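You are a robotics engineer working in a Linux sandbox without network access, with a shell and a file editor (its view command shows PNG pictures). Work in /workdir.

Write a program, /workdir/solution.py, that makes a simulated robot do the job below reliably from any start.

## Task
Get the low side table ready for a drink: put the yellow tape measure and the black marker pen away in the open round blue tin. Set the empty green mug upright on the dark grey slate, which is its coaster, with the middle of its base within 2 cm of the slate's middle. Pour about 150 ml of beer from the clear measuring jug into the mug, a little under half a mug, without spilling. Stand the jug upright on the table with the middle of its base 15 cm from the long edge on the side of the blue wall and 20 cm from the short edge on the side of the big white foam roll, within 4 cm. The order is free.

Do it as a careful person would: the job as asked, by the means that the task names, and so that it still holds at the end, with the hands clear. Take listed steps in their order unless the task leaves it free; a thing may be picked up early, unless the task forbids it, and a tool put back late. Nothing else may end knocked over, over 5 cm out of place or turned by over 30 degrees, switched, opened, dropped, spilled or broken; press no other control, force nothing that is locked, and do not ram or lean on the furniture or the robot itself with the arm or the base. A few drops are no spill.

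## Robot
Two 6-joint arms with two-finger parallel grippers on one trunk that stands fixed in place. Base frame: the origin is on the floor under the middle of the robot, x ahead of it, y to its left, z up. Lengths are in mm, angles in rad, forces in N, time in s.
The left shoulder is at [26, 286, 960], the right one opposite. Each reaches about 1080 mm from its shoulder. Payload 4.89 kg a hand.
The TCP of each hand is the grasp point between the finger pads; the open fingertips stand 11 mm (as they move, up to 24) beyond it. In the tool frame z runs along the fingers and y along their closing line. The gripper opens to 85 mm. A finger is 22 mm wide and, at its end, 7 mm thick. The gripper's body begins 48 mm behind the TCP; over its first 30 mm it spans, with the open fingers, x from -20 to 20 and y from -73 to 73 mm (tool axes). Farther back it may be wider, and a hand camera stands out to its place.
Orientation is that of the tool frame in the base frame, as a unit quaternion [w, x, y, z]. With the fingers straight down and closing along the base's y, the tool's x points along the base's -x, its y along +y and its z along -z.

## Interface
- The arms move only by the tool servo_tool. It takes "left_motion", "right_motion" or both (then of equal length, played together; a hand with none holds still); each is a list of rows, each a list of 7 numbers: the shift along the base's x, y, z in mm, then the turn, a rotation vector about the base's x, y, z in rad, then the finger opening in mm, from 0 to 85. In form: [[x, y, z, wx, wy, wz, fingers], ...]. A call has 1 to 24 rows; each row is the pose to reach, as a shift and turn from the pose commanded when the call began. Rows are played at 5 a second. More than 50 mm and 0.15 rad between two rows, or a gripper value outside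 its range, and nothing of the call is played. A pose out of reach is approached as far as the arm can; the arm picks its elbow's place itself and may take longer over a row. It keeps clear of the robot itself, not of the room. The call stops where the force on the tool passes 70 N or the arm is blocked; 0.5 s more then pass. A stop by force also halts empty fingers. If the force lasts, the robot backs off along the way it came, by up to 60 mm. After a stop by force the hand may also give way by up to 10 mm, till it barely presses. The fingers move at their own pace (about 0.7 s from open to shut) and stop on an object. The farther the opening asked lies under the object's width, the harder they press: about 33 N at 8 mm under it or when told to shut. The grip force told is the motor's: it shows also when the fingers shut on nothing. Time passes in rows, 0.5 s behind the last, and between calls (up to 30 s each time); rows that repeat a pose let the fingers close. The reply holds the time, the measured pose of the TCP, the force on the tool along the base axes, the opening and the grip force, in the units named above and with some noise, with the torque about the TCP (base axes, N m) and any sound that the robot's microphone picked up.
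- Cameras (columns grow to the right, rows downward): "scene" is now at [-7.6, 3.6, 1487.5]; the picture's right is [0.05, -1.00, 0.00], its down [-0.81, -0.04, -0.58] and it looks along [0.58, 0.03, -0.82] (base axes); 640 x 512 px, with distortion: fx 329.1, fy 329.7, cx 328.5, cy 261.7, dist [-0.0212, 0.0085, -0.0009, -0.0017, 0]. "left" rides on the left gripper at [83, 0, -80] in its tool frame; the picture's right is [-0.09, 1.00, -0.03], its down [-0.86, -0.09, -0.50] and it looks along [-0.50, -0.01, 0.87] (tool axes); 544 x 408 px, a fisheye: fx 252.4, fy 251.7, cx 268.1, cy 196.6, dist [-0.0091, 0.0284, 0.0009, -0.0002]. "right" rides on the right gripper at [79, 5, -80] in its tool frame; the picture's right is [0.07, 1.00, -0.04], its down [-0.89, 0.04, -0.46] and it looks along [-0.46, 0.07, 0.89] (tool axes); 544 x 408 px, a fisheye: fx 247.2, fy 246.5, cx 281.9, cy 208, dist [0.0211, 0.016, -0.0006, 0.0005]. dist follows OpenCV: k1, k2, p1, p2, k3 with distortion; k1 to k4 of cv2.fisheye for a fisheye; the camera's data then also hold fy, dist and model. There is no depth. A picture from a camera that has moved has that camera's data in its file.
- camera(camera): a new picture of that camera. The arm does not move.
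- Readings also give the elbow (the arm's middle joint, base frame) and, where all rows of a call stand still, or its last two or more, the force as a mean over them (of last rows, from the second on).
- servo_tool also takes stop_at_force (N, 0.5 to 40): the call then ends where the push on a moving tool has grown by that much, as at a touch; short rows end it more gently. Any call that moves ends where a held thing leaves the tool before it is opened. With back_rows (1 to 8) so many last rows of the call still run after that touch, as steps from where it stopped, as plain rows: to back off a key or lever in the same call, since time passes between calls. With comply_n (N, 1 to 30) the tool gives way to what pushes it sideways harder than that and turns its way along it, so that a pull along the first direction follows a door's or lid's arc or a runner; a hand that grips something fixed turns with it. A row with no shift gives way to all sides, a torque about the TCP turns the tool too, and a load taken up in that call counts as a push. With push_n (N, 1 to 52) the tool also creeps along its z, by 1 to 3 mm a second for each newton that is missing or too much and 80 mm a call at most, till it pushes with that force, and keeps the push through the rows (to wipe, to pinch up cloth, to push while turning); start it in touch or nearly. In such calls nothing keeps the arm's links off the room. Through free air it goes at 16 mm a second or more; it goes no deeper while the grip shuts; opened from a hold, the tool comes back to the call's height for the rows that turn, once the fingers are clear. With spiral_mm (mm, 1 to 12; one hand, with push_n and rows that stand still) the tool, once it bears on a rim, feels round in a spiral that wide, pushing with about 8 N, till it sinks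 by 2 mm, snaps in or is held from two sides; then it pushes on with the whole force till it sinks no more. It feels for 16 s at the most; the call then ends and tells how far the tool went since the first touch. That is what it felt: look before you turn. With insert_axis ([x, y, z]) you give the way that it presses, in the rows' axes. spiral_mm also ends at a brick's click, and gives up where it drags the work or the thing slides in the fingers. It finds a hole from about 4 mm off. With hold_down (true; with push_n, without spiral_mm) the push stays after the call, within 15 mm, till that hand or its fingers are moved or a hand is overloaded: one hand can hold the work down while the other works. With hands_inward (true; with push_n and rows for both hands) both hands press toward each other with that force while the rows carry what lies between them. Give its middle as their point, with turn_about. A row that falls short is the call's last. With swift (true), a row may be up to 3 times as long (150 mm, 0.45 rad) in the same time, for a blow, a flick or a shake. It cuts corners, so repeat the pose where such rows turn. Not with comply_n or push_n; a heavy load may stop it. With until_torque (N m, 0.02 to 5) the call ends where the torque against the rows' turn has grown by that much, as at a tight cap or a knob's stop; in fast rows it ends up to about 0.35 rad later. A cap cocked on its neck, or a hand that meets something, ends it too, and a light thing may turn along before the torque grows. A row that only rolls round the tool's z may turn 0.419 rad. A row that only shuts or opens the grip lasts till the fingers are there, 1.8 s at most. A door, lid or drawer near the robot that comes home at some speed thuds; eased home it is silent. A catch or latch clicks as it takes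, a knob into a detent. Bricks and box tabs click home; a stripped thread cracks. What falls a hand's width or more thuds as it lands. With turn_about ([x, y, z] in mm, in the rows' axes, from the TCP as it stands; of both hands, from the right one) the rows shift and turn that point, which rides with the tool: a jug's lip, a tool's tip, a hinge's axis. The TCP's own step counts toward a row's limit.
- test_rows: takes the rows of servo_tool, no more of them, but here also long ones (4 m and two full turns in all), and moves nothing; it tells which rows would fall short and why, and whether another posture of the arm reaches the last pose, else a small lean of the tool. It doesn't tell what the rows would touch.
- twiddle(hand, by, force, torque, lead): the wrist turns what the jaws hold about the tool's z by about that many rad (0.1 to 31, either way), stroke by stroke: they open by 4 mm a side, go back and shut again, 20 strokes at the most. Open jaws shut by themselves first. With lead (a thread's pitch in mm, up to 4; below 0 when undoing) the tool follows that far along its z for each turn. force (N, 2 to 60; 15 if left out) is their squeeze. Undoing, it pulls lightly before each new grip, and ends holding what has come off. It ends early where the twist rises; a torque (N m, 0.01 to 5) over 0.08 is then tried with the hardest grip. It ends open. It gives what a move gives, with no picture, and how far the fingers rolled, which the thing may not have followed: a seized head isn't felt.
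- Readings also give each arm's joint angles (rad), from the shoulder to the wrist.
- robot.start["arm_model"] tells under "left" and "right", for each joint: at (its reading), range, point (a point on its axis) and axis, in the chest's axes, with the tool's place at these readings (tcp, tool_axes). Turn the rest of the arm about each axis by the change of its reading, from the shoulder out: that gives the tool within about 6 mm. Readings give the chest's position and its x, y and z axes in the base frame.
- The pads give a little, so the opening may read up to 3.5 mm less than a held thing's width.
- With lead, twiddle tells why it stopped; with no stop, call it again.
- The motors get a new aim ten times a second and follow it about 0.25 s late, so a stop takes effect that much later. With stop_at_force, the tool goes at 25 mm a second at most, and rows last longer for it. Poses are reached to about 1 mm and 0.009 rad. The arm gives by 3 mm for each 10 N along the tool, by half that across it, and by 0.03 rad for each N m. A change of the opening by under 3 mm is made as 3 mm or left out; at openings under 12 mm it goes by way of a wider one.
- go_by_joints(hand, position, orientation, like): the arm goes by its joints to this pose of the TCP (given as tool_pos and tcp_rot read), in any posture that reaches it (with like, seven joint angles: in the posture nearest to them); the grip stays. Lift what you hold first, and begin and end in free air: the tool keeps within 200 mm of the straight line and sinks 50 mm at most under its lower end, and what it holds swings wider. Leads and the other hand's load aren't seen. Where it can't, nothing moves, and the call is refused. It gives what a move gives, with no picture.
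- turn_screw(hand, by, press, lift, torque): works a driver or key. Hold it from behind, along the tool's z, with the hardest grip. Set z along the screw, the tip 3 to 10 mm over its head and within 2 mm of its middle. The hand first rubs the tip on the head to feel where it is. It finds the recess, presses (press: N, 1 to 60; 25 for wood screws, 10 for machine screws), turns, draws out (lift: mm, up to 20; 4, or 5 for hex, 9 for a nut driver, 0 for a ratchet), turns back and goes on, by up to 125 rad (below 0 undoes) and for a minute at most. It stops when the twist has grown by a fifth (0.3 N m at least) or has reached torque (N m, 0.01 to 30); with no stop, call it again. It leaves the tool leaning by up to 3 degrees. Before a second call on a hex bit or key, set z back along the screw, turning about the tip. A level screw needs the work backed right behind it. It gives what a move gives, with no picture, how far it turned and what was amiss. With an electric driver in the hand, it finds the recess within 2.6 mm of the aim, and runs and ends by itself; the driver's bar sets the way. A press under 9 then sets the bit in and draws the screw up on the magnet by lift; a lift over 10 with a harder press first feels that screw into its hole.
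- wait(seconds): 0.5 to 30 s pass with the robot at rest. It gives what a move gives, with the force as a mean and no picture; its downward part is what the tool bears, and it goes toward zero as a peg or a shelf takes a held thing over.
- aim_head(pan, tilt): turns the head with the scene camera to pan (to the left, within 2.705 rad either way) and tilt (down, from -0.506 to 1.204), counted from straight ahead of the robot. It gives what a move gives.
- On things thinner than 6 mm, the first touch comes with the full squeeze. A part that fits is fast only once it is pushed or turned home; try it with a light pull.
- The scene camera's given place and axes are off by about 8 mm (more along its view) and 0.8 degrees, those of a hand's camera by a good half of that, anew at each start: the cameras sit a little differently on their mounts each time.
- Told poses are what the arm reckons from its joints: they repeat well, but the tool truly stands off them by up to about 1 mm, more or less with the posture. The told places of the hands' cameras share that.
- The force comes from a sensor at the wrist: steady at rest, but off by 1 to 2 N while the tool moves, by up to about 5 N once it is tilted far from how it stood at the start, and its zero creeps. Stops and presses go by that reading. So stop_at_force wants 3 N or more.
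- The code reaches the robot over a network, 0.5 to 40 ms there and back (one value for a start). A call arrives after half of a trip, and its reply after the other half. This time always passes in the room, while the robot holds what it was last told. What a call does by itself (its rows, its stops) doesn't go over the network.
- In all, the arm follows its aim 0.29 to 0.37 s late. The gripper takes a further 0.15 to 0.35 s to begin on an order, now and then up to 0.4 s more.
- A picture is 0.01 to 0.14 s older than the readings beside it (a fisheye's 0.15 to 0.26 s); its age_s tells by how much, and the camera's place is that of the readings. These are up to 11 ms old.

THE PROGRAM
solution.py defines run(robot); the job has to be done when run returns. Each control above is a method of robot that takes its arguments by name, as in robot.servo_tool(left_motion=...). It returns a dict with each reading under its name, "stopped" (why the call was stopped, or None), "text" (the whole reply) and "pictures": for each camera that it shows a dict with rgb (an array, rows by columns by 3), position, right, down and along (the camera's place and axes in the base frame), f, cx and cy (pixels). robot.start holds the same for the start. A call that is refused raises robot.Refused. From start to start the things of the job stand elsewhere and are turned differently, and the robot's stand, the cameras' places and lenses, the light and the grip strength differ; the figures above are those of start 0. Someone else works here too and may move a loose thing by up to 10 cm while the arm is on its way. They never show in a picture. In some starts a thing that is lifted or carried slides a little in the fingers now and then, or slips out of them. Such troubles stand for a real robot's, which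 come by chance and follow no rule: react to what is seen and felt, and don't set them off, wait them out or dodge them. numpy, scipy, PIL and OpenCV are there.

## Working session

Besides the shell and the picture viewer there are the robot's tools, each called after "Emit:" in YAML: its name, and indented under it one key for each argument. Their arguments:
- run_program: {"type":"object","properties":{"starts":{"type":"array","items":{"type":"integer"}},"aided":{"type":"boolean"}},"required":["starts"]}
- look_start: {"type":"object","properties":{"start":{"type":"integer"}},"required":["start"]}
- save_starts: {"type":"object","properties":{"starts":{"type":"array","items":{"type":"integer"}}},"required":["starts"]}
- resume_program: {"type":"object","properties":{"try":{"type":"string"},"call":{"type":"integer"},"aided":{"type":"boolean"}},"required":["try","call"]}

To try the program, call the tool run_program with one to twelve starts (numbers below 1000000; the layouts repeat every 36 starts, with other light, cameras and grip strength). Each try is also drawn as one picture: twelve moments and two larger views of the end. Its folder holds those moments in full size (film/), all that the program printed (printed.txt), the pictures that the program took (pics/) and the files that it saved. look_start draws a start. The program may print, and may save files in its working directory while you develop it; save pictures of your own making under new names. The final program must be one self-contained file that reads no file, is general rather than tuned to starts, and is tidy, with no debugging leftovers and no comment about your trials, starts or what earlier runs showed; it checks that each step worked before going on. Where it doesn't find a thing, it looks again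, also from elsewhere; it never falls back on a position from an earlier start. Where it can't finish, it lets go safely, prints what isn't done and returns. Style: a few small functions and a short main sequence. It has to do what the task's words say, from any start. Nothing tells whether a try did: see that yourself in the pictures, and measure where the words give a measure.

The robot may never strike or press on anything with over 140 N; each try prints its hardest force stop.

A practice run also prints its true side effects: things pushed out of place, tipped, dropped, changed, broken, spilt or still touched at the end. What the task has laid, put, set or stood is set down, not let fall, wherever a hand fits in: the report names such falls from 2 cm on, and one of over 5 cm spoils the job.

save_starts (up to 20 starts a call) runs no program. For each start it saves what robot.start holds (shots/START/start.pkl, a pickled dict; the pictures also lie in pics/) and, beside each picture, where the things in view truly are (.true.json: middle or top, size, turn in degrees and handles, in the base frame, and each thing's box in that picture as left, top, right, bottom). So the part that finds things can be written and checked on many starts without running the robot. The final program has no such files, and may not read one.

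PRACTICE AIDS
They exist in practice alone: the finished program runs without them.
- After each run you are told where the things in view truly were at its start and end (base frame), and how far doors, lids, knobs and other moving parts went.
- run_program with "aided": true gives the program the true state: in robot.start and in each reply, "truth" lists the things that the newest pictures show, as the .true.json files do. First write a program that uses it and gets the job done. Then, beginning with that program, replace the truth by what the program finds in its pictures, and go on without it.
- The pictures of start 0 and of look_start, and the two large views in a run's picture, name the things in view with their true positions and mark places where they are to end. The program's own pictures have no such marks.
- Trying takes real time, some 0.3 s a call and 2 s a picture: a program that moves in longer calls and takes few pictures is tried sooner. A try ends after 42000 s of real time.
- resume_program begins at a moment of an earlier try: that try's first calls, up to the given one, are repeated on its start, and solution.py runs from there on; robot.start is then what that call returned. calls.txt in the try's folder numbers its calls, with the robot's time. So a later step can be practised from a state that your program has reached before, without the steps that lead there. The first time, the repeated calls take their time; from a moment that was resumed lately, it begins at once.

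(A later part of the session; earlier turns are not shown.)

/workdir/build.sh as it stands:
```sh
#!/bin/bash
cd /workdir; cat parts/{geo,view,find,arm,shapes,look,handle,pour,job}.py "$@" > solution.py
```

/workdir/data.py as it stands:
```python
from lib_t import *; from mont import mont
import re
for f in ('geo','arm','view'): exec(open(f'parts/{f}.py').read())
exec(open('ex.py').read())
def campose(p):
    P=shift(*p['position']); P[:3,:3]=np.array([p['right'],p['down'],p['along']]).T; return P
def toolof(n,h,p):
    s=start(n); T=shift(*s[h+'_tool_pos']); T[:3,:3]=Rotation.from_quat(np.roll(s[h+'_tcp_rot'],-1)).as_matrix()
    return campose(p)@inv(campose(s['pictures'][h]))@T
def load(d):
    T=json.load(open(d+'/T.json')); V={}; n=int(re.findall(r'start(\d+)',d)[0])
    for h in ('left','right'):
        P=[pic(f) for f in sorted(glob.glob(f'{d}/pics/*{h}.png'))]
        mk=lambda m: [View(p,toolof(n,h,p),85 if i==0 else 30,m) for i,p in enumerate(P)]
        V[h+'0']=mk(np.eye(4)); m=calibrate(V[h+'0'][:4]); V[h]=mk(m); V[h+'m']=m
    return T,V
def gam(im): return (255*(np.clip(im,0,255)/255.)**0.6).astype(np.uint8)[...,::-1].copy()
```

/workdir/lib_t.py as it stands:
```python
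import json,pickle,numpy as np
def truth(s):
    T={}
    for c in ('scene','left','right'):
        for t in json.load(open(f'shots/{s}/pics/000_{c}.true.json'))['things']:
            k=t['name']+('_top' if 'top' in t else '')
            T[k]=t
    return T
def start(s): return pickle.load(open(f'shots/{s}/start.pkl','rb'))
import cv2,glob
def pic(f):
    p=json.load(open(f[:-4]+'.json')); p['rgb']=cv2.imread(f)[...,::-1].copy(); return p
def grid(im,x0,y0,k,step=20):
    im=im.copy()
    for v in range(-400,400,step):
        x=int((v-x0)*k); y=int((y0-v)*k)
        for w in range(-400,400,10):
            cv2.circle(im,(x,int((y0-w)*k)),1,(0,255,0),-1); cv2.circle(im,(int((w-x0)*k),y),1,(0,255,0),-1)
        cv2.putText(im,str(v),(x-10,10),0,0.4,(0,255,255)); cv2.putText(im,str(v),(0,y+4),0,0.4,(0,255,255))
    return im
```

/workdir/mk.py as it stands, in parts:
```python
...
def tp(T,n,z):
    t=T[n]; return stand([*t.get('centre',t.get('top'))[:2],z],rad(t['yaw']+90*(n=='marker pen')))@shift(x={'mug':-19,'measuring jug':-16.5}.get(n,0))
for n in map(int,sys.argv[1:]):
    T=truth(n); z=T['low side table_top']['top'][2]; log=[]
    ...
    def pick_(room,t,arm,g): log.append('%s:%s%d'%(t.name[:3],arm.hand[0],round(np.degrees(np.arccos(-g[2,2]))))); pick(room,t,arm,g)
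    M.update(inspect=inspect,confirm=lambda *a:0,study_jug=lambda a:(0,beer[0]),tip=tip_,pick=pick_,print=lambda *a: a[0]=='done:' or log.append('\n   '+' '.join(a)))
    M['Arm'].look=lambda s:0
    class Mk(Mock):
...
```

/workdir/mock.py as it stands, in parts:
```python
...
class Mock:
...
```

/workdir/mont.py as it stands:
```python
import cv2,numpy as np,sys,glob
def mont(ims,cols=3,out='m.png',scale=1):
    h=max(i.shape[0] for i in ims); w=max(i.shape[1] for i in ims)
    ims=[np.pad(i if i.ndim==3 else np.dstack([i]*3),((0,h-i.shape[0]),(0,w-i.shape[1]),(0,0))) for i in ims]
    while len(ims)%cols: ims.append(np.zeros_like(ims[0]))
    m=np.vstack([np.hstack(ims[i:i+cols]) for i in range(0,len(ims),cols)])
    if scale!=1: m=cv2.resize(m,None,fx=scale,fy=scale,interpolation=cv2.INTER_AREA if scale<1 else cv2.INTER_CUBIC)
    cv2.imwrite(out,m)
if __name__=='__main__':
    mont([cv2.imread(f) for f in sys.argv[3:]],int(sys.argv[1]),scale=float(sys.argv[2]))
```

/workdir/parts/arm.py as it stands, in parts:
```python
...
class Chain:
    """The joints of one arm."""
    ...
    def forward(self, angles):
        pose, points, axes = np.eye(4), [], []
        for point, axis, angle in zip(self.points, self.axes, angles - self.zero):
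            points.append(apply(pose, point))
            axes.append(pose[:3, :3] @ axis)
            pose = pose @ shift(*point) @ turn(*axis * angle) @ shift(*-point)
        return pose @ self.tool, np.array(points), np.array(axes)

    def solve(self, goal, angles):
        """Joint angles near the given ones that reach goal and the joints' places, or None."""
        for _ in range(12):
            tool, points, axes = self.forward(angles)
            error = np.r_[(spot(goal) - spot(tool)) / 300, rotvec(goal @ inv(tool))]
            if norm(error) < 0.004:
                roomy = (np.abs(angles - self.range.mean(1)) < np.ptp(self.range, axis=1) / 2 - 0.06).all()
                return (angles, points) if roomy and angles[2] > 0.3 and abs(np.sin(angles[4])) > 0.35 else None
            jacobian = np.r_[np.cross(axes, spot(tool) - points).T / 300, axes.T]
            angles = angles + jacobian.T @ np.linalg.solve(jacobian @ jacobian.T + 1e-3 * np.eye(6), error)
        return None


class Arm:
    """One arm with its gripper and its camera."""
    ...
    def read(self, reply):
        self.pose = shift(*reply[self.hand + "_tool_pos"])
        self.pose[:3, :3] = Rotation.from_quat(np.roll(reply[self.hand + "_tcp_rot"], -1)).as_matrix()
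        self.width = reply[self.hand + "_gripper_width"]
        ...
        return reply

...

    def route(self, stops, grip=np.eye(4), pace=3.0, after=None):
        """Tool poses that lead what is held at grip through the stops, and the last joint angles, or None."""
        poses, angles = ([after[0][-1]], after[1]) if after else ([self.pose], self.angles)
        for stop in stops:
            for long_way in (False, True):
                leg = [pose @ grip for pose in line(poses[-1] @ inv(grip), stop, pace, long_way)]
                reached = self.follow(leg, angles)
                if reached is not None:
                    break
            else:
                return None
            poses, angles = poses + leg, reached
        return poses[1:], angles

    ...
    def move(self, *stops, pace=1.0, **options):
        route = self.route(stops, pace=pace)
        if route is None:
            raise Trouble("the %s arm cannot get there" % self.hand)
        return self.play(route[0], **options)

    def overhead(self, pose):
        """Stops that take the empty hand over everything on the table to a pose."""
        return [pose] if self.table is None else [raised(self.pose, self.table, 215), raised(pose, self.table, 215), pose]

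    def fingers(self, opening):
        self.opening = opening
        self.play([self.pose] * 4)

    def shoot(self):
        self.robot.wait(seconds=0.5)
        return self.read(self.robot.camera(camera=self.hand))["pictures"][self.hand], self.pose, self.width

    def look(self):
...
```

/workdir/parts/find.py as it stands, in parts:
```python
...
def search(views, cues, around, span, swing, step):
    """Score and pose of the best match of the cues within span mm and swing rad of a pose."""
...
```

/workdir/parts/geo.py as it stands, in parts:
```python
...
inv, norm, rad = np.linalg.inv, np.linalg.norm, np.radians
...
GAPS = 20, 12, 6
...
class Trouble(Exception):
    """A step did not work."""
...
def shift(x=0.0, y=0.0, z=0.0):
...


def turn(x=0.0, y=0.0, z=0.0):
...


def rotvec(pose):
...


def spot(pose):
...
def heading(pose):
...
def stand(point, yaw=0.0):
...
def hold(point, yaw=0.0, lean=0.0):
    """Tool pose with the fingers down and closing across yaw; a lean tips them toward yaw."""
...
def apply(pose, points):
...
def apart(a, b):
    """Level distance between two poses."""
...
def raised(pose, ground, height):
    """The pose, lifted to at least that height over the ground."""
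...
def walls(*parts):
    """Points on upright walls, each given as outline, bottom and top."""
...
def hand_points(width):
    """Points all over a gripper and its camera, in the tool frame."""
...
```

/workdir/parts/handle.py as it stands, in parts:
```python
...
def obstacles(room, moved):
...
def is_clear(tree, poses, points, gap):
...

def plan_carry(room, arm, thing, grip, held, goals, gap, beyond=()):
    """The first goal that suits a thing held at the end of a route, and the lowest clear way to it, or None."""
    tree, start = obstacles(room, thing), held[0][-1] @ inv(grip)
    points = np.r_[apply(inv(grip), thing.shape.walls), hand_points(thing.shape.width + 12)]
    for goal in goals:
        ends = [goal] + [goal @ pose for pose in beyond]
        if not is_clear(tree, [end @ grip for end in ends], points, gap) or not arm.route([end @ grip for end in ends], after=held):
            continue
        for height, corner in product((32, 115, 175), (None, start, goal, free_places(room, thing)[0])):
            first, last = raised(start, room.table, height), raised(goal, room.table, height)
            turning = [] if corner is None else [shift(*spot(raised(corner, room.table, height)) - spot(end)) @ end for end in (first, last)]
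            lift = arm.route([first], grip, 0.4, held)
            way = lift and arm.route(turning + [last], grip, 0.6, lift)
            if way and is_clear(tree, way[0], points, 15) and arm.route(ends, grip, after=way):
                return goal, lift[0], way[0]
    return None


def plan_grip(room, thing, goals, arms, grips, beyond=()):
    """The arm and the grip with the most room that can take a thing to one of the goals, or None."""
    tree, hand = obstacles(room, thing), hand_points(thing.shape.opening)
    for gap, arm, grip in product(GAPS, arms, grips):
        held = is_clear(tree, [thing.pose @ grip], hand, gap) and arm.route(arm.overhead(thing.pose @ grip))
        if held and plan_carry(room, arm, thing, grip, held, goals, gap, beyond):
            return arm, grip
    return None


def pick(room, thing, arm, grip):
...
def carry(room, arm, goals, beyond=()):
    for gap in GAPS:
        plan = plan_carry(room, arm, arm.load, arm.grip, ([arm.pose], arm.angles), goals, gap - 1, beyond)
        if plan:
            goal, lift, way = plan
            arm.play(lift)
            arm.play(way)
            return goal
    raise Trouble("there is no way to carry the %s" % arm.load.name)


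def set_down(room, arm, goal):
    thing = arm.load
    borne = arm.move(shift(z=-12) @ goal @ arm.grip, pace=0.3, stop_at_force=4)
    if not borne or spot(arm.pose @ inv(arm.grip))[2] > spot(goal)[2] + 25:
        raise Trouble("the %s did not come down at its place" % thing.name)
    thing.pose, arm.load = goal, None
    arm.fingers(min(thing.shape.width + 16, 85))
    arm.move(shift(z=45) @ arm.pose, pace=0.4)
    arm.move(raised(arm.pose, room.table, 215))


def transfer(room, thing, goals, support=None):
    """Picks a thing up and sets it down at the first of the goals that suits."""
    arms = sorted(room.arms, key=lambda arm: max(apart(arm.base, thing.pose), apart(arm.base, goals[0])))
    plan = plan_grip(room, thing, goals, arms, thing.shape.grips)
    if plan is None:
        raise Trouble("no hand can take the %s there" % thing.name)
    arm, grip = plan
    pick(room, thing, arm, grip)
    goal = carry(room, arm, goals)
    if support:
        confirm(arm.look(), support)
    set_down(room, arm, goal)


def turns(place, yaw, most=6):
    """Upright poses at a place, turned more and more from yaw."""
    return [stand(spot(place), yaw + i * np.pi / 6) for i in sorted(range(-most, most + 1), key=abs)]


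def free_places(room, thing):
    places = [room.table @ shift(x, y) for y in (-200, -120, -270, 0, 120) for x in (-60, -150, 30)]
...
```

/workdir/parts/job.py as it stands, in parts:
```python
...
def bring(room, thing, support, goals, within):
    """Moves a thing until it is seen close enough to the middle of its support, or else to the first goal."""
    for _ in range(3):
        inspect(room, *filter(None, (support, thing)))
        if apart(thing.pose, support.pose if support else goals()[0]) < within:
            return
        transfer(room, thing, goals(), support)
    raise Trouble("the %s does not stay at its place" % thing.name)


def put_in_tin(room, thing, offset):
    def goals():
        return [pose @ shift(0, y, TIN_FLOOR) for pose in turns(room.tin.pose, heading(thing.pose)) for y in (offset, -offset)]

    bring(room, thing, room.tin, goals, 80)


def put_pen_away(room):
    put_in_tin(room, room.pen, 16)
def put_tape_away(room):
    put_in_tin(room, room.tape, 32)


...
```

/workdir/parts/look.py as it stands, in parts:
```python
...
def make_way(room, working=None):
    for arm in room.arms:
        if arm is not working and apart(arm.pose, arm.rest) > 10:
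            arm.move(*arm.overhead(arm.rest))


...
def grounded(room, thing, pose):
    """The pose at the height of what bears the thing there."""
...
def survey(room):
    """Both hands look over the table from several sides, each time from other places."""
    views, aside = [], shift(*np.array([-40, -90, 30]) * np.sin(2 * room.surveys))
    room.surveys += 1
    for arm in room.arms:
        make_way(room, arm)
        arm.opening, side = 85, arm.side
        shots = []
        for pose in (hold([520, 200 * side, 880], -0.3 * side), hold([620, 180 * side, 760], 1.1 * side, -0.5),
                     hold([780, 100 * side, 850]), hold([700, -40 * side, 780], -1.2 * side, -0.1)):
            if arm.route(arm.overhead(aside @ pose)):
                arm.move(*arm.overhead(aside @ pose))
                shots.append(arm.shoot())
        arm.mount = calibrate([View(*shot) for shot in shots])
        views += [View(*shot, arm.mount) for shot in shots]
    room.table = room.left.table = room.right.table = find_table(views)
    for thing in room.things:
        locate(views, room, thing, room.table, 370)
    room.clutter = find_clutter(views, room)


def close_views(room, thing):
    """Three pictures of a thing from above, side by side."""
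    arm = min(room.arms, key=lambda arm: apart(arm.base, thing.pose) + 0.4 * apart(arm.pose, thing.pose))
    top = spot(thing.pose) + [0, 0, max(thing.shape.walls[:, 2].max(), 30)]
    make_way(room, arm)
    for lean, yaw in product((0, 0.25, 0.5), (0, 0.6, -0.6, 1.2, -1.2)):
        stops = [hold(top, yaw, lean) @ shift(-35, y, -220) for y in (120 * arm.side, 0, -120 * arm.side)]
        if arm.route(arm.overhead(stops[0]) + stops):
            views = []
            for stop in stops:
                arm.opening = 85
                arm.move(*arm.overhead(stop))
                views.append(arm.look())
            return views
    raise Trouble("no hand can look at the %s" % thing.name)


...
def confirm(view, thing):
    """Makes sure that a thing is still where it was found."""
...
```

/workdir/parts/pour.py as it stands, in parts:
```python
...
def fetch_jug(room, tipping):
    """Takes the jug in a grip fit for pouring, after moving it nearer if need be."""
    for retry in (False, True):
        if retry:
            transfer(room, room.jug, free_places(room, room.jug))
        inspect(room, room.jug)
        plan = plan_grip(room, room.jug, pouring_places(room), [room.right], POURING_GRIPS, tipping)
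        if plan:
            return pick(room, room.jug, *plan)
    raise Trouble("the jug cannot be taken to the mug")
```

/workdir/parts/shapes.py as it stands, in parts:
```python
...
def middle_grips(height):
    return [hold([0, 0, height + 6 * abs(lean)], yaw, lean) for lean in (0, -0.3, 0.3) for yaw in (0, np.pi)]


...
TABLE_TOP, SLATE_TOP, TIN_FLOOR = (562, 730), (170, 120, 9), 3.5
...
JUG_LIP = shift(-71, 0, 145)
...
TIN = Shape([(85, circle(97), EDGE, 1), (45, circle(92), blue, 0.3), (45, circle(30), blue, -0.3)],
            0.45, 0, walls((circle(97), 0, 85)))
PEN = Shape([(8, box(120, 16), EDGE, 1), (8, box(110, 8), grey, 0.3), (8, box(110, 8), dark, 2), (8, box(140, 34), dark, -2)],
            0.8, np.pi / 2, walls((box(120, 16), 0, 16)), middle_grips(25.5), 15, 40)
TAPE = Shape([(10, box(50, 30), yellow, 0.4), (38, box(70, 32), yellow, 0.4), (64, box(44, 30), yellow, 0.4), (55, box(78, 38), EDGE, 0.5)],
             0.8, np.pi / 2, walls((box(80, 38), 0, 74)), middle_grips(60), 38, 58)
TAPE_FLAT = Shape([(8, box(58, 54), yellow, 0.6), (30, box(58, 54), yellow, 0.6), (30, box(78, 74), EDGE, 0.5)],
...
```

```bash
cd /workdir && python3 - <<'E'
s=open('mk.py').read()
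s=s.replace("t=T[n];","t=T.get(n) or T[n+'_top'];")
s=s.replace("log.append('\\n   '+' '.join(a)))","log.append('\\n   '+' '.join(a)+where()))")
s=s.replace("for n in map(int","""def where():
    import traceback; e=sys.exc_info()[2]
    return ' @'+'>'.join('%s:%d'%(f.name,f.lineno) for f in traceback.extract_tb(e)[-3:-1])+str(last) if e else ''
last=[0]; kc=Arm.keeps_clear; sv=Chain.solve
def kc_(s,j):
    r=kc(s,j)
    if not r: last[0]=apply(inv(s.table),j[3:]).round().tolist()
    return r
def sv_(s,g,a):
    r=sv(s,g,a)
    if r is None and abs(a[5])<2.8: last[0]=('ik',a.round(1).tolist())
    return r
Arm.keeps_clear=kc_; Chain.solve=sv_
for n in map(int""")
open('mk.py','w').write(s)
E
cat > mkall.sh <<'E'
(python3 mk.py $(seq 0 17) > a.txt 2>&1 & python3 mk.py $(seq 18 35) > b.txt 2>&1; wait); cat a.txt b.txt | cut -c1-220 | awk '/^[0-9]/{n=0} n++<2'
E
bash mkall.sh; python3 -c "
from data import *
c=Chain(start(0),'right'); print(c.range, c.points.round())"
```

```text
0 4s cpu, sim 324s mug:r0 mar:l0 tap:l17 jug:r4 h-15
1 3s cpu, sim 314s mug:r0 mar:l0 tap:l0 jug:r4 h-60
2 12s cpu, sim 531s mug:r0 mar:l0 
   put_pen_away: the left arm cannot get there @transfer:642>set_down:622[('ik', [0.3, 1.7, 0.3, 2.0, 1.6, 1.8])] mar:l0 
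3 5s cpu, sim 442s mug:r0 
   put_pen_away: the right arm cannot get there @inspect:30>close_views:524[[[-314.0, -500.0, 557.0], [-314.0, -373.0, 557.0], [-214.0, -373.0, 458.0]]] 
4 3s cpu, sim 304s mug:r0 mar:l0 tap:l0 jug:r4 h-15
5 3s cpu, sim 296s mug:r0 mar:l0 tap:l0 jug:r4 h-30
6 4s cpu, sim 328s mug:r0 mar:l0 tap:l0 jug:r4 h-15
7 4s cpu, sim 330s mug:r0 mar:l0 tap:l0 jug:r4 h-15
8 5s cpu, sim 304s mug:r0 mar:l0 tap:l17 
   pour_beer: no hand can look at the jug @fetch_jug:733>inspect:30[('ik', [0.5, 1.3, 0.4, 1.6, 1.7, 2.3])] 
9 3s cpu, sim 315s mug:r0 mar:l0 tap:l0 jug:r4 h-15
10 5s cpu, sim 398s mug:r0 mar:l0 tap:l0 jug:r15 
   pour_beer: the right arm cannot get there @pick_:33>pick:596[[[-240.0, -503.0, 553.0], [-244.0, -376.0, 553.0], [-136.0, -358.0, 463.0]]] jug:r15 
11 4s cpu, sim 303s mug:r0 mar:l0 tap:l0 jug:r4 h-15
12 4s cpu, sim 424s mug:r0 
   put_pen_away: the right arm cannot get there @inspect:30>close_views:524[[[-266.0, -491.0, 544.0], [-273.0, -364.0, 544.0], [-173.0, -358.0, 443.0]]] 
13 4s cpu, sim 330s mug:r0 mar:l0 tap:l0 jug:r4 h-30
14 4s cpu, sim 310s mug:r0 mar:l0 tap:l0 jug:r4 h-15
15 5s cpu, sim 375s mug:r0 
   put_pen_away: the right arm cannot get there @inspect:30>close_views:524[[[-309.0, -503.0, 559.0], [-310.0, -376.0, 559.0], [-210.0, -374.0, 459.0]]] 
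16 3s cpu, sim 312s mug:r0 mar:l0 tap:l0 jug:r4 h-15
17 11s cpu, sim 373s mug:r0 mar:l0 
   put_tape_away: no hand can take the tape measure there @put_in_tin:761>bring:753[('ik', [0.6, 1.6, 0.4, 1.8, 1.7, 2.7])] 
18 7s cpu, sim 690s mug:r0 mar:l0 tap:l17 jug:r4 jug:r4 h-15 
   pour_beer: the right arm cannot get there @pour_beer:787>set_down:622[('ik', [0.2, 1.6, 0.3, 1.9, 1.6, -2.5])] jug:r4 
19 3s cpu, sim 294s mug:r0 mar:l0 tap:l0 jug:r4 h-15
20 3s cpu, sim 363s mug:r0 
   put_pen_away: the right arm cannot get there @inspect:30>close_views:524[[[-378.0, -507.0, 559.0], [-381.0, -380.0, 559.0], [-282.0, -377.0, 459.0]]] 
21 4s cpu, sim 298s mug:r0 mar:l0 tap:l0 jug:r4 h-30
22 13s cpu, sim 384s mug:r0 mar:l0 
   put_tape_away: no hand can take the tape measure there @put_in_tin:761>bring:753[('ik', [0.4, 1.7, 0.4, 2.3, 1.4, -0.6])] 
23 3s cpu, sim 377s mug:r0 
   put_pen_away: the right arm cannot get there @inspect:30>close_views:524[[[-306.0, -503.0, 559.0], [-307.0, -376.0, 559.0], [-208.0, -375.0, 459.0]]] 
24 5s cpu, sim 317s mug:r0 mar:l0 tap:l0 jug:r4 h-75
25 3s cpu, sim 332s mug:r0 mar:l0 tap:l0 jug:r4 h-15
26 4s cpu, sim 335s mug:r0 mar:l0 
   put_pen_away: the left arm cannot get there @inspect:30>close_views:524[('ik', [0.3, 1.4, 0.4, 1.8, 1.6, 0.3])] 
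27 4s cpu, sim 296s mug:r0 mar:l0 tap:l0 jug:r4 h-15
28 3s cpu, sim 298s mug:r0 mar:l0 tap:l0 jug:r4 h-15
29 4s cpu, sim 358s mug:r0 mar:l0 tap:l0 jug:r4 h-15
30 4s cpu, sim 333s mug:r0 mar:l0 tap:l0 jug:r4 h-15
31 4s cpu, sim 380s mug:r0 
   put_pen_away: the right arm cannot get there @inspect:30>close_views:524[[[-303.0, -499.0, 559.0], [-304.0, -372.0, 559.0], [-204.0, -372.0, 459.0]]] 
32 3s cpu, sim 367s mug:r0 
   put_pen_away: the right arm cannot get there @inspect:30>close_views:524[[[-313.0, -502.0, 558.0], [-313.0, -376.0, 558.0], [-213.0, -375.0, 458.0]]] 
33 47s cpu, sim 428s mug:r0 
   put_pen_away: no hand can take the marker pen there @put_in_tin:761>bring:753[('ik', [0.8, 1.5, 0.4, 1.6, 1.7, 2.5])] 
34 4s cpu, sim 356s mug:l0 mar:l0 tap:l0 jug:r4 jug:r15 h-60
35 4s cpu, sim 328s mug:r0 mar:l0 tap:l0 jug:r4 h-15
[[-2.96706  2.96706]
 [-1.65806  1.95477]
 [ 0.03491  2.86234]
 [-1.15192  4.76475]
 [-2.96706  2.96706]
 [-3.05433  3.05433]] [[  60. -420.  960.]
 [  96. -287.  960.]
 [  93. -421. 1384.]
 [ 339. -488. 1086.]
 [ 372. -365. 1086.]
 [ 469. -391.  986.]]
```

```bash
cd /workdir && python3 -c "
from data import *
for n in range(36):
    T=truth(n); d=lambda k:[round(np.hypot(T[k]['centre'][0]-60,T[k]['centre'][1]-s*420)) for s in (1,-1)]
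    if min(d('biscuit tin'))>830 or d('marker pen')[0]>830 or n==8: print(n,T['low side table_top']['top'],'tin',d('biscuit tin'),'pen',d('marker pen'),'tape',d('tape measure'),'jug',d('measuring jug'))
"
```

```text
0 [759.0, -52.0, 441.0] tin [875, 886] pen [840, 545] tape [616, 724] jug [996, 761]
2 [778.0, -56.0, 445.0] tin [894, 901] pen [856, 562] tape [583, 712] jug [955, 751]
8 [798.0, 43.0, 434.0] tin [870, 969] pen [801, 619] tape [549, 826] jug [1102, 974]
13 [781.0, 59.0, 437.0] tin [843, 963] pen [793, 617] tape [630, 859] jug [1015, 823]
17 [796.0, -8.0, 440.0] tin [889, 941] pen [834, 596] tape [579, 765] jug [975, 777]
18 [772.0, -36.0, 446.0] tin [878, 905] pen [839, 564] tape [664, 801] jug [1115, 931]
21 [727.0, -35.0, 444.0] tin [837, 867] pen [814, 523] tape [590, 735] jug [961, 723]
22 [735.0, 30.0, 440.0] tin [881, 950] pen [785, 564] tape [496, 749] jug [931, 763]
24 [789.0, 52.0, 432.0] tin [854, 966] pen [800, 621] tape [515, 804] jug [958, 819]
26 [770.0, 28.0, 430.0] tin [849, 938] pen [794, 588] tape [668, 812] jug [1005, 803]
27 [740.0, 4.0, 448.0] tin [832, 899] pen [788, 549] tape [661, 779] jug [943, 745]
30 [759.0, 5.0, 440.0] tin [848, 916] pen [802, 568] tape [553, 723] jug [1077, 908]
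33 [761.0, -66.0, 448.0] tin [997, 970] pen [846, 539] tape [644, 730] jug [1000, 739]
```

```bash
cd /workdir && cat > ed.py <<'E'
def rep(f,a,b):
    p=f'/workdir/parts/{f}.py'; s=open(p).read(); assert s.count(a)==1,(f,a,s.count(a)); open(p,'w').write(s.replace(a,b))
def fun(f,name,new):
    import re
    p=f'/workdir/parts/{f}.py'; s=open(p).read(); m=re.search(r'^( *)def %s\(.*?(?=\n\n+ {0,%d}\S|\n*\Z)'%(name,len(re.search(r'^( *)def %s\('%name,s,re.M)[1])),s,re.M|re.S)
    open(p,'w').write(s[:m.start()]+new.strip('\n')+s[m.end():] if new else s[:m.start()].rstrip('\n')+s[m.end():])
E
python3 - <<'E'
from ed import *
fun('arm','solve','''
    def solve(self, goal, angles):
        """Joint angles near the given ones that reach goal and the joints' places, or None."""
        for _ in range(12):
            tool, points, axes = self.forward(angles)
            error = np.r_[(spot(goal) - spot(tool)) / 300, rotvec(goal @ inv(tool))]
            if norm(error) < 0.004:
                return angles, points
            jacobian = np.r_[np.cross(axes, spot(tool) - points).T / 300, axes.T]
            angles = angles + jacobian.T @ np.linalg.solve(jacobian @ jacobian.T + 1e-3 * np.eye(6), error)
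        return None
''')
fun('arm','keeps_clear','''
    def allows(self, angles, joints, spare):
        """Whether a posture keeps from the joints' limits and the furniture around the table, with 0 to 1 to spare."""
        to_limits = np.minimum(angles - self.chain.range[:, 0], self.chain.range[:, 1] - angles)
        if to_limits.min() < 0.02 + 0.05 * spare or to_limits[2] < 0.28 * spare or abs(np.sin(angles[4])) < 0.2 + 0.15 * spare:
            return False
        if self.table is None:
            return True
        x, y, z = apply(inv(self.table), joints[3:]).T
        return np.max([z - 525, -365 - x, np.minimum(520 - np.abs(y), 325 - x)], axis=0).min() > 35 * spare
''')
fun('arm','follow','''
    def follow(self, poses, angles, spare):
        for pose in poses:
            solved = self.chain.solve(pose, angles)
            if solved is None or not self.allows(*solved, spare if pose is poses[-1] else 0.6 * spare):
                return None
            angles = solved[0]
        return angles
''')
rep('arm','pace=3.0, after=None)','pace=3.0, after=None, spare=1.0)')
rep('arm','self.follow(leg, angles)','self.follow(leg, angles, spare)')
rep('arm','self.route(stops, pace=pace)','self.route(stops, pace=pace, spare=0.3)')
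rep('shapes','for lean in (0, -0.3, 0.3) for','for lean in (0, -0.3, 0.3, -0.5, -0.7) for')
fun('look','close_views','''
def lookouts(room, thing):
    """An arm, and three poses side by side from which it sees a thing from above."""
    arms = sorted(room.arms, key=lambda arm: apart(arm.base, thing.pose) + 0.4 * apart(arm.pose, thing.pose))
    top = spot(thing.pose) + [0, 0, max(thing.shape.walls[:, 2].max(), 30)]
    for lean, arm, yaw in product((0, 0.25, 0.5, 0.7), arms, (0, 0.5, -0.5, 1.1, -1.1)):
        stops = [hold(top, yaw, lean) @ shift(-35, y * arm.side, -220) for y in (120, 0, -120)]
        if arm.route(arm.overhead(stops[0]) + stops):
            return arm, stops
    raise Trouble("no hand can look at the %s" % thing.name)


def close_views(room, thing):
    arm, stops = lookouts(room, thing)
    make_way(room, arm)
    return [arm.travel(stop).look() for stop in stops]
''')
fun('arm','overhead','''
    def overhead(self, pose):
        """Stops that take the empty hand over everything on the table to a pose."""
        return [pose] if self.table is None else [raised(self.pose, self.table, 215), raised(pose, self.table, 215), pose]

    def travel(self, pose):
        self.opening = 85
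        self.move(*self.overhead(pose))
        return self
''')
rep('look','arm.move(*arm.overhead(arm.rest))','arm.travel(arm.rest)')
rep('look','''        arm.opening, side = 85, arm.side
        shots = []
''','''        shots, side = [], arm.side
''')
rep('look','''                arm.move(*arm.overhead(aside @ pose))
                shots.append(arm.shoot())''','''                shots.append(arm.travel(aside @ pose).shoot())''')
rep('handle','''    arm.opening = 85
    arm.move(*arm.overhead(raised(shift(z=70) @ pose, room.table, 130)))
    confirm(arm.look(), thing)''','''    confirm(arm.travel(raised(shift(z=70) @ pose, room.table, 130)).look(), thing)''')
fun('handle','plan_carry','''
def plan_carry(room, arm, thing, grip, held, goals, beyond, gap, spare=1.0):
    """The first goal that suits a thing held at the end of a route, and the lowest clear way to it, or None."""
    tree, start, middle = obstacles(room, thing), held[0][-1] @ inv(grip), free_places(room, thing)[0]
    points = np.r_[apply(inv(grip), thing.shape.walls), hand_points(thing.shape.width + 12)]
    for goal in goals:
        ends = [goal @ pose @ grip for pose in (np.eye(4), *beyond)]
        if not is_clear(tree, ends, points, gap * spare) or not arm.route(ends, after=held, spare=spare):
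            continue
        for height, corner in product((32, 115, 175), (None, start, goal, middle)):
            first, last = raised(start, room.table, height), raised(goal, room.table, height)
            turning = [] if corner is None else [shift(*spot(raised(corner, room.table, height)) - spot(end)) @ end for end in (first, last)]
            lift = arm.route([first], grip, 0.4, held, spare)
            way = lift and arm.route(turning + [last], grip, 0.6, lift, spare)
            if way and is_clear(tree, way[0], points, 16 * spare) and arm.route(ends, after=way, spare=spare):
                return goal, lift[0], way[0]
    return None
''')
rep('handle','goals, gap, beyond):','goals, beyond, gap):')
rep('handle','goals, gap - 1, beyond)','goals, beyond, gap, 0.85)')
fun('handle','transfer','''
def transfer(room, thing, goals, support=None):
    """Picks a thing up and sets it down at the first of the goals that suits; returns False if no hand can."""
    arms = sorted(room.arms, key=lambda arm: max(apart(arm.base, thing.pose), apart(arm.base, goals[0])))
    plan = plan_grip(room, thing, goals, arms, thing.shape.grips)
    if plan is None:
        return False
    arm, grip = plan
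    pick(room, thing, arm, grip)
    goal = carry(room, arm, goals)
    if support:
        confirm(arm.look(), support)
    set_down(room, arm, goal)
    return True


def move_nearer(room, thing):
    if not transfer(room, thing, [place for place in free_places(room, thing) if apart(place, thing.pose) > 40]):
        raise Trouble("no hand can take the %s" % thing.name)
''')
rep('pour','transfer(room, room.jug, free_places(room, room.jug))','move_nearer(room, room.jug)')
rep('job','        transfer(room, thing, goals(), support)','''        if not transfer(room, thing, goals(), support):
            move_nearer(room, thing)''')
fun('job','put_in_tin','''
def put_in_tin(room, thing, offset):
    def goals():
        return [pose @ shift(x, y, TIN_FLOOR) for x in (0, 22, -22)
                for pose in turns(room.tin.pose, heading(thing.pose)) for y in (offset, -offset)]

    bring(room, thing, room.tin, goals, 80)
''')
rep('job','room.tape, 32','room.tape, 30')
s=open('mk.py').read()
i=s.index('last=[0]'); j=s.index('for n in map(int')
open('mk.py','w').write(s[:i]+"last=''\n"+s[j:])
E
bash mkall.sh
```

```text
0 5s cpu, sim 336s mug:r0 mar:l0 tap:l17 jug:r4 h-60
1 5s cpu, sim 317s mug:r0 mar:l0 tap:l0 jug:r4 h-60
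2 7s cpu, sim 312s mug:r0 mar:l0 tap:l17 jug:r4 h-30
3 4s cpu, sim 329s mug:r0 mar:l0 tap:l0 jug:r4 h-15
4 4s cpu, sim 322s mug:r0 mar:l0 tap:l0 jug:r4 h-60
5 4s cpu, sim 317s mug:r0 mar:l0 tap:l0 jug:r4 h-30
6 5s cpu, sim 337s mug:r0 mar:l0 tap:l0 jug:r4 h-15
7 6s cpu, sim 332s mug:r0 mar:l0 tap:l0 jug:r4 h-15
8 6s cpu, sim 321s mug:r0 mar:l0 tap:l0 jug:r15 h-15
9 5s cpu, sim 320s mug:r0 mar:l0 tap:l0 jug:r4 h-60
10 5s cpu, sim 320s mug:r0 mar:l0 tap:l0 jug:r15 h-15
11 6s cpu, sim 326s mug:r0 mar:l0 tap:l0 jug:r4 h-15
12 4s cpu, sim 393s mug:r0 mar:l0 
   put_tape_away: no hand can take the tape measure @put_in_tin:772>bring:763 
13 5s cpu, sim 355s mug:r0 mar:l0 tap:l0 jug:r4 h-30
14 6s cpu, sim 350s mug:r0 mar:l0 tap:l0 jug:r4 h-30
15 6s cpu, sim 331s mug:r0 mar:l0 tap:l0 jug:r4 h-15
16 4s cpu, sim 315s mug:r0 mar:l0 tap:l0 jug:r4 h-15
17 7s cpu, sim 316s mug:r0 mar:l0 tap:l17 jug:r4 h-30
18 5s cpu, sim 363s mug:r0 mar:l0 tap:l17 jug:r4 jug:r4 h-15
19 5s cpu, sim 314s mug:r0 mar:l0 tap:l0 jug:r4 h-15
20 5s cpu, sim 326s mug:r0 mar:l0 tap:l0 jug:r4 h-15
21 5s cpu, sim 309s mug:r0 mar:l0 tap:l0 jug:r4 h-30
22 8s cpu, sim 333s mug:r0 mar:l0 tap:l17 jug:r4 h-75
23 4s cpu, sim 330s mug:r0 mar:l0 tap:l0 jug:r4 h-15
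24 7s cpu, sim 346s mug:r0 mar:l0 tap:l0 jug:r4 h-75
25 5s cpu, sim 328s mug:r0 mar:l0 tap:l0 jug:r4 h-15
26 4s cpu, sim 328s mug:r0 mar:l0 tap:l0 jug:r4 h-75
27 6s cpu, sim 325s mug:r0 mar:l0 tap:l0 jug:r4 h-75
28 4s cpu, sim 314s mug:r0 mar:l0 tap:l0 jug:r4 h-15
29 5s cpu, sim 354s mug:r0 mar:l0 tap:l0 jug:r4 h-15
30 6s cpu, sim 358s mug:r0 mar:l0 tap:l0 jug:r4 h-15
31 6s cpu, sim 341s mug:r0 mar:l0 tap:l0 jug:r4 h-60
32 5s cpu, sim 326s mug:r0 mar:l0 tap:l0 jug:r4 h-60
33 328s cpu, sim 1734s mug:r0 mar:r0 mar:r0 mar:r0 
   put_pen_away: the marker pen does not stay at its place @put_pen_away:776>put_in_tin:772 mar:r0 mar:r0 mar:r0 
34 6s cpu, sim 354s mug:l0 mar:l0 tap:l0 jug:r4 jug:r15 h-45
35 6s cpu, sim 328s mug:r0 mar:l0 tap:l0 jug:r4 h-15
```

```bash
cd /workdir && cat > t.py <<'E'
import sys; sys.argv=sys.argv[:1]
from mk import *
from mont import mont
T=truth(12); print(T['tape measure'],T['plastic strip coil'])
mont([cv2.imread(f'shots/{n}/pics/000_{c}.png') for n,c in ((12,'left'),(12,'scene'),(33,'scene'))],3,scale=.8)
T=truth(33); z=T['low side table_top']['top'][2]; m=Mock(33,M); tin=tp(T,'biscuit tin',z); print(spot(inv(tp(T,'low side table_top',z))@tin))
tree=KDTree(apply(tin,TIN.walls))
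for h,a in m.a.items():
  a.table=tp(T,'low side table_top',z)
  for S,zz,off in ((PEN,25.5,16),(TAPE,60,30)):
   for lean in (-.5,-.7,-.85):
    g=hold([0,0,zz+6*abs(lean)],0,lean); out=[]
    for x in (0,22,35):
      for i in range(12):
        for y in (off,-off):
            G=stand(spot(tin),i*np.pi/6)@shift(x,y,3.5)
            if a.route([G@g]): out.append((x,i*30,y,round(tree.query(apply(G@g,hand_points(S.width+12)))[0].min()),round(tree.query(apply(G,S.walls))[0].min())))
    print(h,zz,lean,out)
E
python3 t.py
```

```text
{'name': 'tape measure', 'centre': [636.0, 220.0, 474.0], 'size': [80.0, 38.0, 74.0], 'yaw': 179.0, 'tilt': 0, 'foot_top_z': [437.0, 511.0], 'box': [484, 104, 522, 149]} {'name': 'plastic strip coil', 'centre': [677.0, 309.0, 477.0], 'size': [155.0, 115.0, 81.0], 'yaw': 48.0, 'tilt': 0, 'foot_top_z': [437.0, 518.0], 'box': [495, 105, 548, 177]}
[183.41614858  53.46509554   0.        ]
left 25.5 -0.5 []
left 25.5 -0.7 [(35, 150, 16, 2, 2), (35, 150, -16, 2, 2)]
left 25.5 -0.85 []
left 60 -0.5 [(35, 120, 30, 3, 9), (35, 150, 30, 3, 9), (35, 150, -30, 1, 8), (35, 180, -30, 1, 8)]
left 60 -0.7 [(22, 120, 30, 5, 18), (22, 150, -30, 4, 18), (22, 180, -30, 4, 18), (35, 120, 30, 2, 9), (35, 150, -30, 3, 8), (35, 180, -30, 3, 8)]
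left 60 -0.85 [(22, 120, 30, 4, 18), (22, 150, -30, 2, 18), (35, 120, 30, 2, 9), (35, 150, -30, 1, 8), (35, 180, -30, 1, 8)]
right 25.5 -0.5 [(22, 180, 16, 4, 12), (22, 210, 16, 4, 12), (22, 210, -16, 2, 12), (22, 240, -16, 2, 12), (35, 180, 16, 2, 2), (35, 180, -16, 2, 2), (35, 210, 16, 2, 2), (35, 210, -16, 2, 2), (35, 240, -16, 2, 2)]
right 25.5 -0.7 [(22, 180, 16, 3, 12), (22, 210, 16, 3, 12), (22, 210, -16, 2, 12), (22, 240, -16, 2, 12), (35, 180, 16, 2, 2), (35, 180, -16, 2, 2), (35, 210, 16, 2, 2), (35, 210, -16, 2, 2), (35, 240, -16, 2, 2)]
right 25.5 -0.85 [(22, 210, 16, 2, 12), (22, 210, -16, 1, 12), (22, 240, -16, 1, 12), (35, 180, 16, 1, 2), (35, 210, 16, 1, 2), (35, 210, -16, 1, 2), (35, 240, -16, 1, 2)]
right 60 -0.5 [(0, 180, 30, 6, 34), (0, 210, -30, 6, 34), (0, 240, -30, 6, 34), (22, 180, 30, 6, 18), (22, 210, 30, 6, 18), (22, 210, -30, 1, 18), (22, 240, -30, 1, 18), (35, 150, 30, 3, 9), (35, 180, 30, 3, 9), (35, 180, -30, 1, 8), (35, 210, 30, 3, 9), (35, 210, -30, 1, 8), (35, 240, -30, 1, 8)]
right 60 -0.7 [(0, 180, 30, 3, 34), (0, 210, 30, 3, 34), (0, 210, -30, 1, 34), (0, 240, -30, 1, 34), (22, 180, 30, 5, 18), (22, 180, -30, 4, 18), (22, 210, 30, 5, 18), (22, 210, -30, 4, 18), (22, 240, -30, 4, 18), (35, 150, 30, 2, 9), (35, 180, 30, 2, 9), (35, 180, -30, 3, 8), (35, 210, 30, 2, 9), (35, 210, -30, 3, 8), (35, 240, 30, 2, 9), (35, 240, -30, 3, 8)]
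right 60 -0.85 [(0, 180, 30, 4, 34), (0, 210, 30, 4, 34), (0, 210, -30, 2, 34), (0, 240, -30, 2, 34), (22, 180, 30, 4, 18), (22, 180, -30, 2, 18), (22, 210, 30, 4, 18), (22, 210, -30, 2, 18), (22, 240, -30, 2, 18), (35, 180, 30, 2, 9), (35, 180, -30, 1, 8), (35, 210, 30, 2, 9), (35, 210, -30, 1, 8), (35, 240, 30, 2, 9), (35, 240, -30, 1, 8)]
```

View /workdir/m.png

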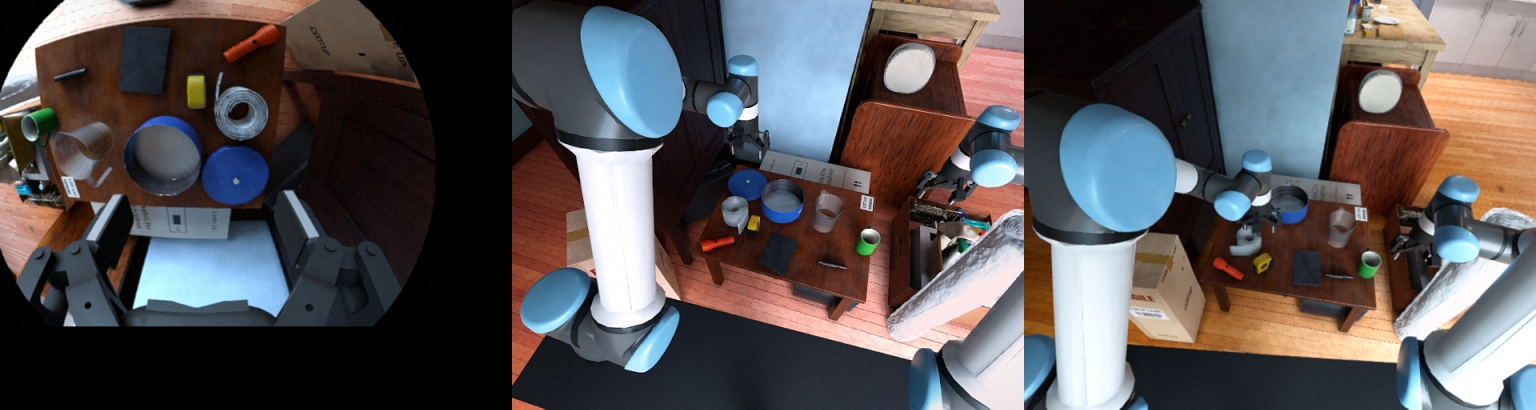

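```bash
cd /workdir && python3 - <<'E'
from ed import *
rep('shapes','middle_grips(60), 38, 58)','middle_grips(67), 38, 53)')
fun('job','put_in_tin','''
def put_in_tin(room, thing, offset):
    """Lays a thing beside the tin's middle: flat if a hand reaches that far, else one end first."""
    end = thing.shape.walls[:, 0].max()
    ways = [np.eye(4)] + [shift(x * (24 - end)) @ turn(y=-x * slant) @ shift(x * end) for slant in (0, 0.3) for x in (1, -1)]

    def goals():
        return [pose @ shift(0, y, TIN_FLOOR) @ way for way in ways
                for pose in turns(room.tin.pose, heading(thing.pose)) for y in (offset, -offset)]

    bring(room, thing, room.tin, goals, 80)
''')
rep('handle','thing.pose, arm.load = goal, None','thing.pose, arm.load = grounded(room, thing, goal), None')
rep('handle','''    for gap, arm, grip in product(GAPS, arms, grips):
        held = is_clear(tree, [thing.pose @ grip], hand, gap) and''','''    for gap, arm, grip in product(GAPS + (0,), arms, grips):
        held = is_clear(tree, [thing.pose @ grip], hand, gap) and''')
rep('handle','goals, beyond, gap):\n            return arm','goals, beyond, max(gap, GAPS[-1])):\n            return arm')
rep('arm','np.max([z - 525, -365 - x, np.minimum(520 - np.abs(y), 325 - x)], axis=0).min() > 35 * spare','np.min([np.max([520 + y, z - 525, -365 - x], 0), np.maximum(480 - y, -200 - x), 325 - x]) > 35 * spare')
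rep('handle','thing.shape.width + 16, 85','thing.shape.width + 14, 85')
E
cat > dbg.py <<'E'


import pickle, time
np.set_printoptions(precision=1, suppress=True)
REC, TR, NAMES = [], {}, {'tin': 'biscuit tin', 'jug': 'measuring jug'}
_View = View
class View(_View):
    def __init__(self, picture, tool, width, mount=np.eye(4)):
        _View.__init__(self, picture, tool, width, mount); self.args = picture, tool, width, mount
_read = Arm.read
def read(self, reply):
    TR.update({t['name'] + ('_top' if 'top' in t else ''): t for t in reply.get('truth', [])}); TR['t'] = reply['time']
    if reply.get('stopped'): print('   stop', reply['time'], reply['stopped'][:90])
    return _read(self, reply)
Arm.read = read
def tpose(name):
    t = TR.get(NAMES.get(name, name))
    return t and stand([*t['centre'][:2], t['foot_top_z'][0]], rad(t['yaw'] + 90 * (name == 'marker pen'))) @ shift({'mug': -19, 'jug': -14.5, 'marker pen': -3}.get(name, 0))
def terr(name, pose):
    T = tpose(name)
    return '' if T is None or pose is None else np.r_[spot(inv(T) @ pose), np.degrees(heading(inv(T) @ pose))]
_locate, _confirm, _study, _run, _pick, _set, _tip = locate, confirm, study_jug, run, pick, set_down, tip
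def locate(views, room, thing, around, span):
    s = _locate(views, room, thing, around, span)
    REC.append(('locate', thing.name, [v.args for v in views], around, span, tpose(thing.name), thing.pose, room.table))
    print(TR['t'], 'locate', span, thing.name, '%.2f' % s, None if thing.pose is None else spot(thing.pose), terr(thing.name, thing.pose))
def confirm(view, thing):
    REC.append(('confirm', thing.name, [view.args], thing.pose, 120, tpose(thing.name), None, None)); return _confirm(view, thing)
def study_jug(arm):
    g = arm.grip; look = arm.look
    def rec():
        v = look(); REC.append(('study', 'jug', [v.args], arm.pose @ inv(g), 0, tpose('jug'), None, None)); return v
    arm.look = rec
    try: r = _study(arm)
    finally: del arm.look
    d = g @ inv(arm.grip); print(TR['t'], 'study ml %.0f' % r[1], 'lip', spot(inv(JUG_LIP) @ d @ JUG_LIP), np.degrees(rotvec(d)), TR.get('measuring jug', {}).get('tilt'))
    return r[0], r[1] - FAKE[0]
def pick(room, thing, arm, grip):
    _pick(room, thing, arm, grip); print(TR['t'], 'PICK', thing.name, arm.hand, 'lean %.0f' % np.degrees(np.arccos(-grip[2, 2])), 'w', arm.width)
def set_down(room, arm, goal):
    f = arm.fingers
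    def rec(o): print(TR['t'], 'SET', spot(arm.pose @ inv(arm.grip)) - spot(goal), 'w', arm.width); f(o)
    arm.fingers = rec
    try: _set(room, arm, goal)
    finally: del arm.fingers
FAKE = [0]
def tip(arm, mug, first, last):
    print(TR['t'], 'TIP %.1f %.1f side %.0f' % (first, last, np.degrees(heading(inv(arm.table) @ mug))))
    if DRY: FAKE[0] += 150
    _tip(arm, mug, *((15, 18) if DRY else (first, last)))
def run(robot):
    try: _run(robot)
    finally: pickle.dump((REC, TR), open('rec.pkl', 'wb'))
E
echo "DRY = True" > dry.py; echo "DRY = False" > wet.py; python3 mk.py 12 33 | cut -c1-200 | head; ./build.sh dbg.py dry.py
```

```text
12 4s cpu, sim 343s mug:r0 mar:l0 tap:l0 jug:r4 h-60
33 360s cpu, sim 991s mug:r0 mar:r0 mar:r0 mar:r0 
   put_pen_away: the marker pen does not stay at its place @put_pen_away:780>put_in_tin:776 mar:r0 mar:r0 mar:r0 
   put_pen_away: the marker pen does not stay at its place @put_pen_away:780>put_in_tin:776 mar:r0 mar:r0 mar:r0 
   put_pen_away: the marker pen does not stay at its place @put_pen_away:780>put_in_tin:776 mar:r0 mar:r0 mar:r0 
   put_pen_away: the marker pen does not stay at its place @put_pen_away:780>put_in_tin:776 tap:r40 jug:r4 h-15 mar:r0 mar:r0 mar:r0 
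   put_pen_away: the marker pen does not stay at its place @put_pen_away:780>put_in_tin:776 mar:r0 mar:r0 mar:r0 
   put_pen_away: the marker pen does not stay at its place @put_pen_away:780>put_in_tin:776 mar:r0 mar:r0 mar:r0 
   put_pen_away: the marker pen does not stay at its place @put_pen_away:780>put_in_tin:776 mar:r0 mar:r0 mar:r0 
   put_pen_away: the marker pen does not stay at its place @put_pen_away:780>put_in_tin:776 
```

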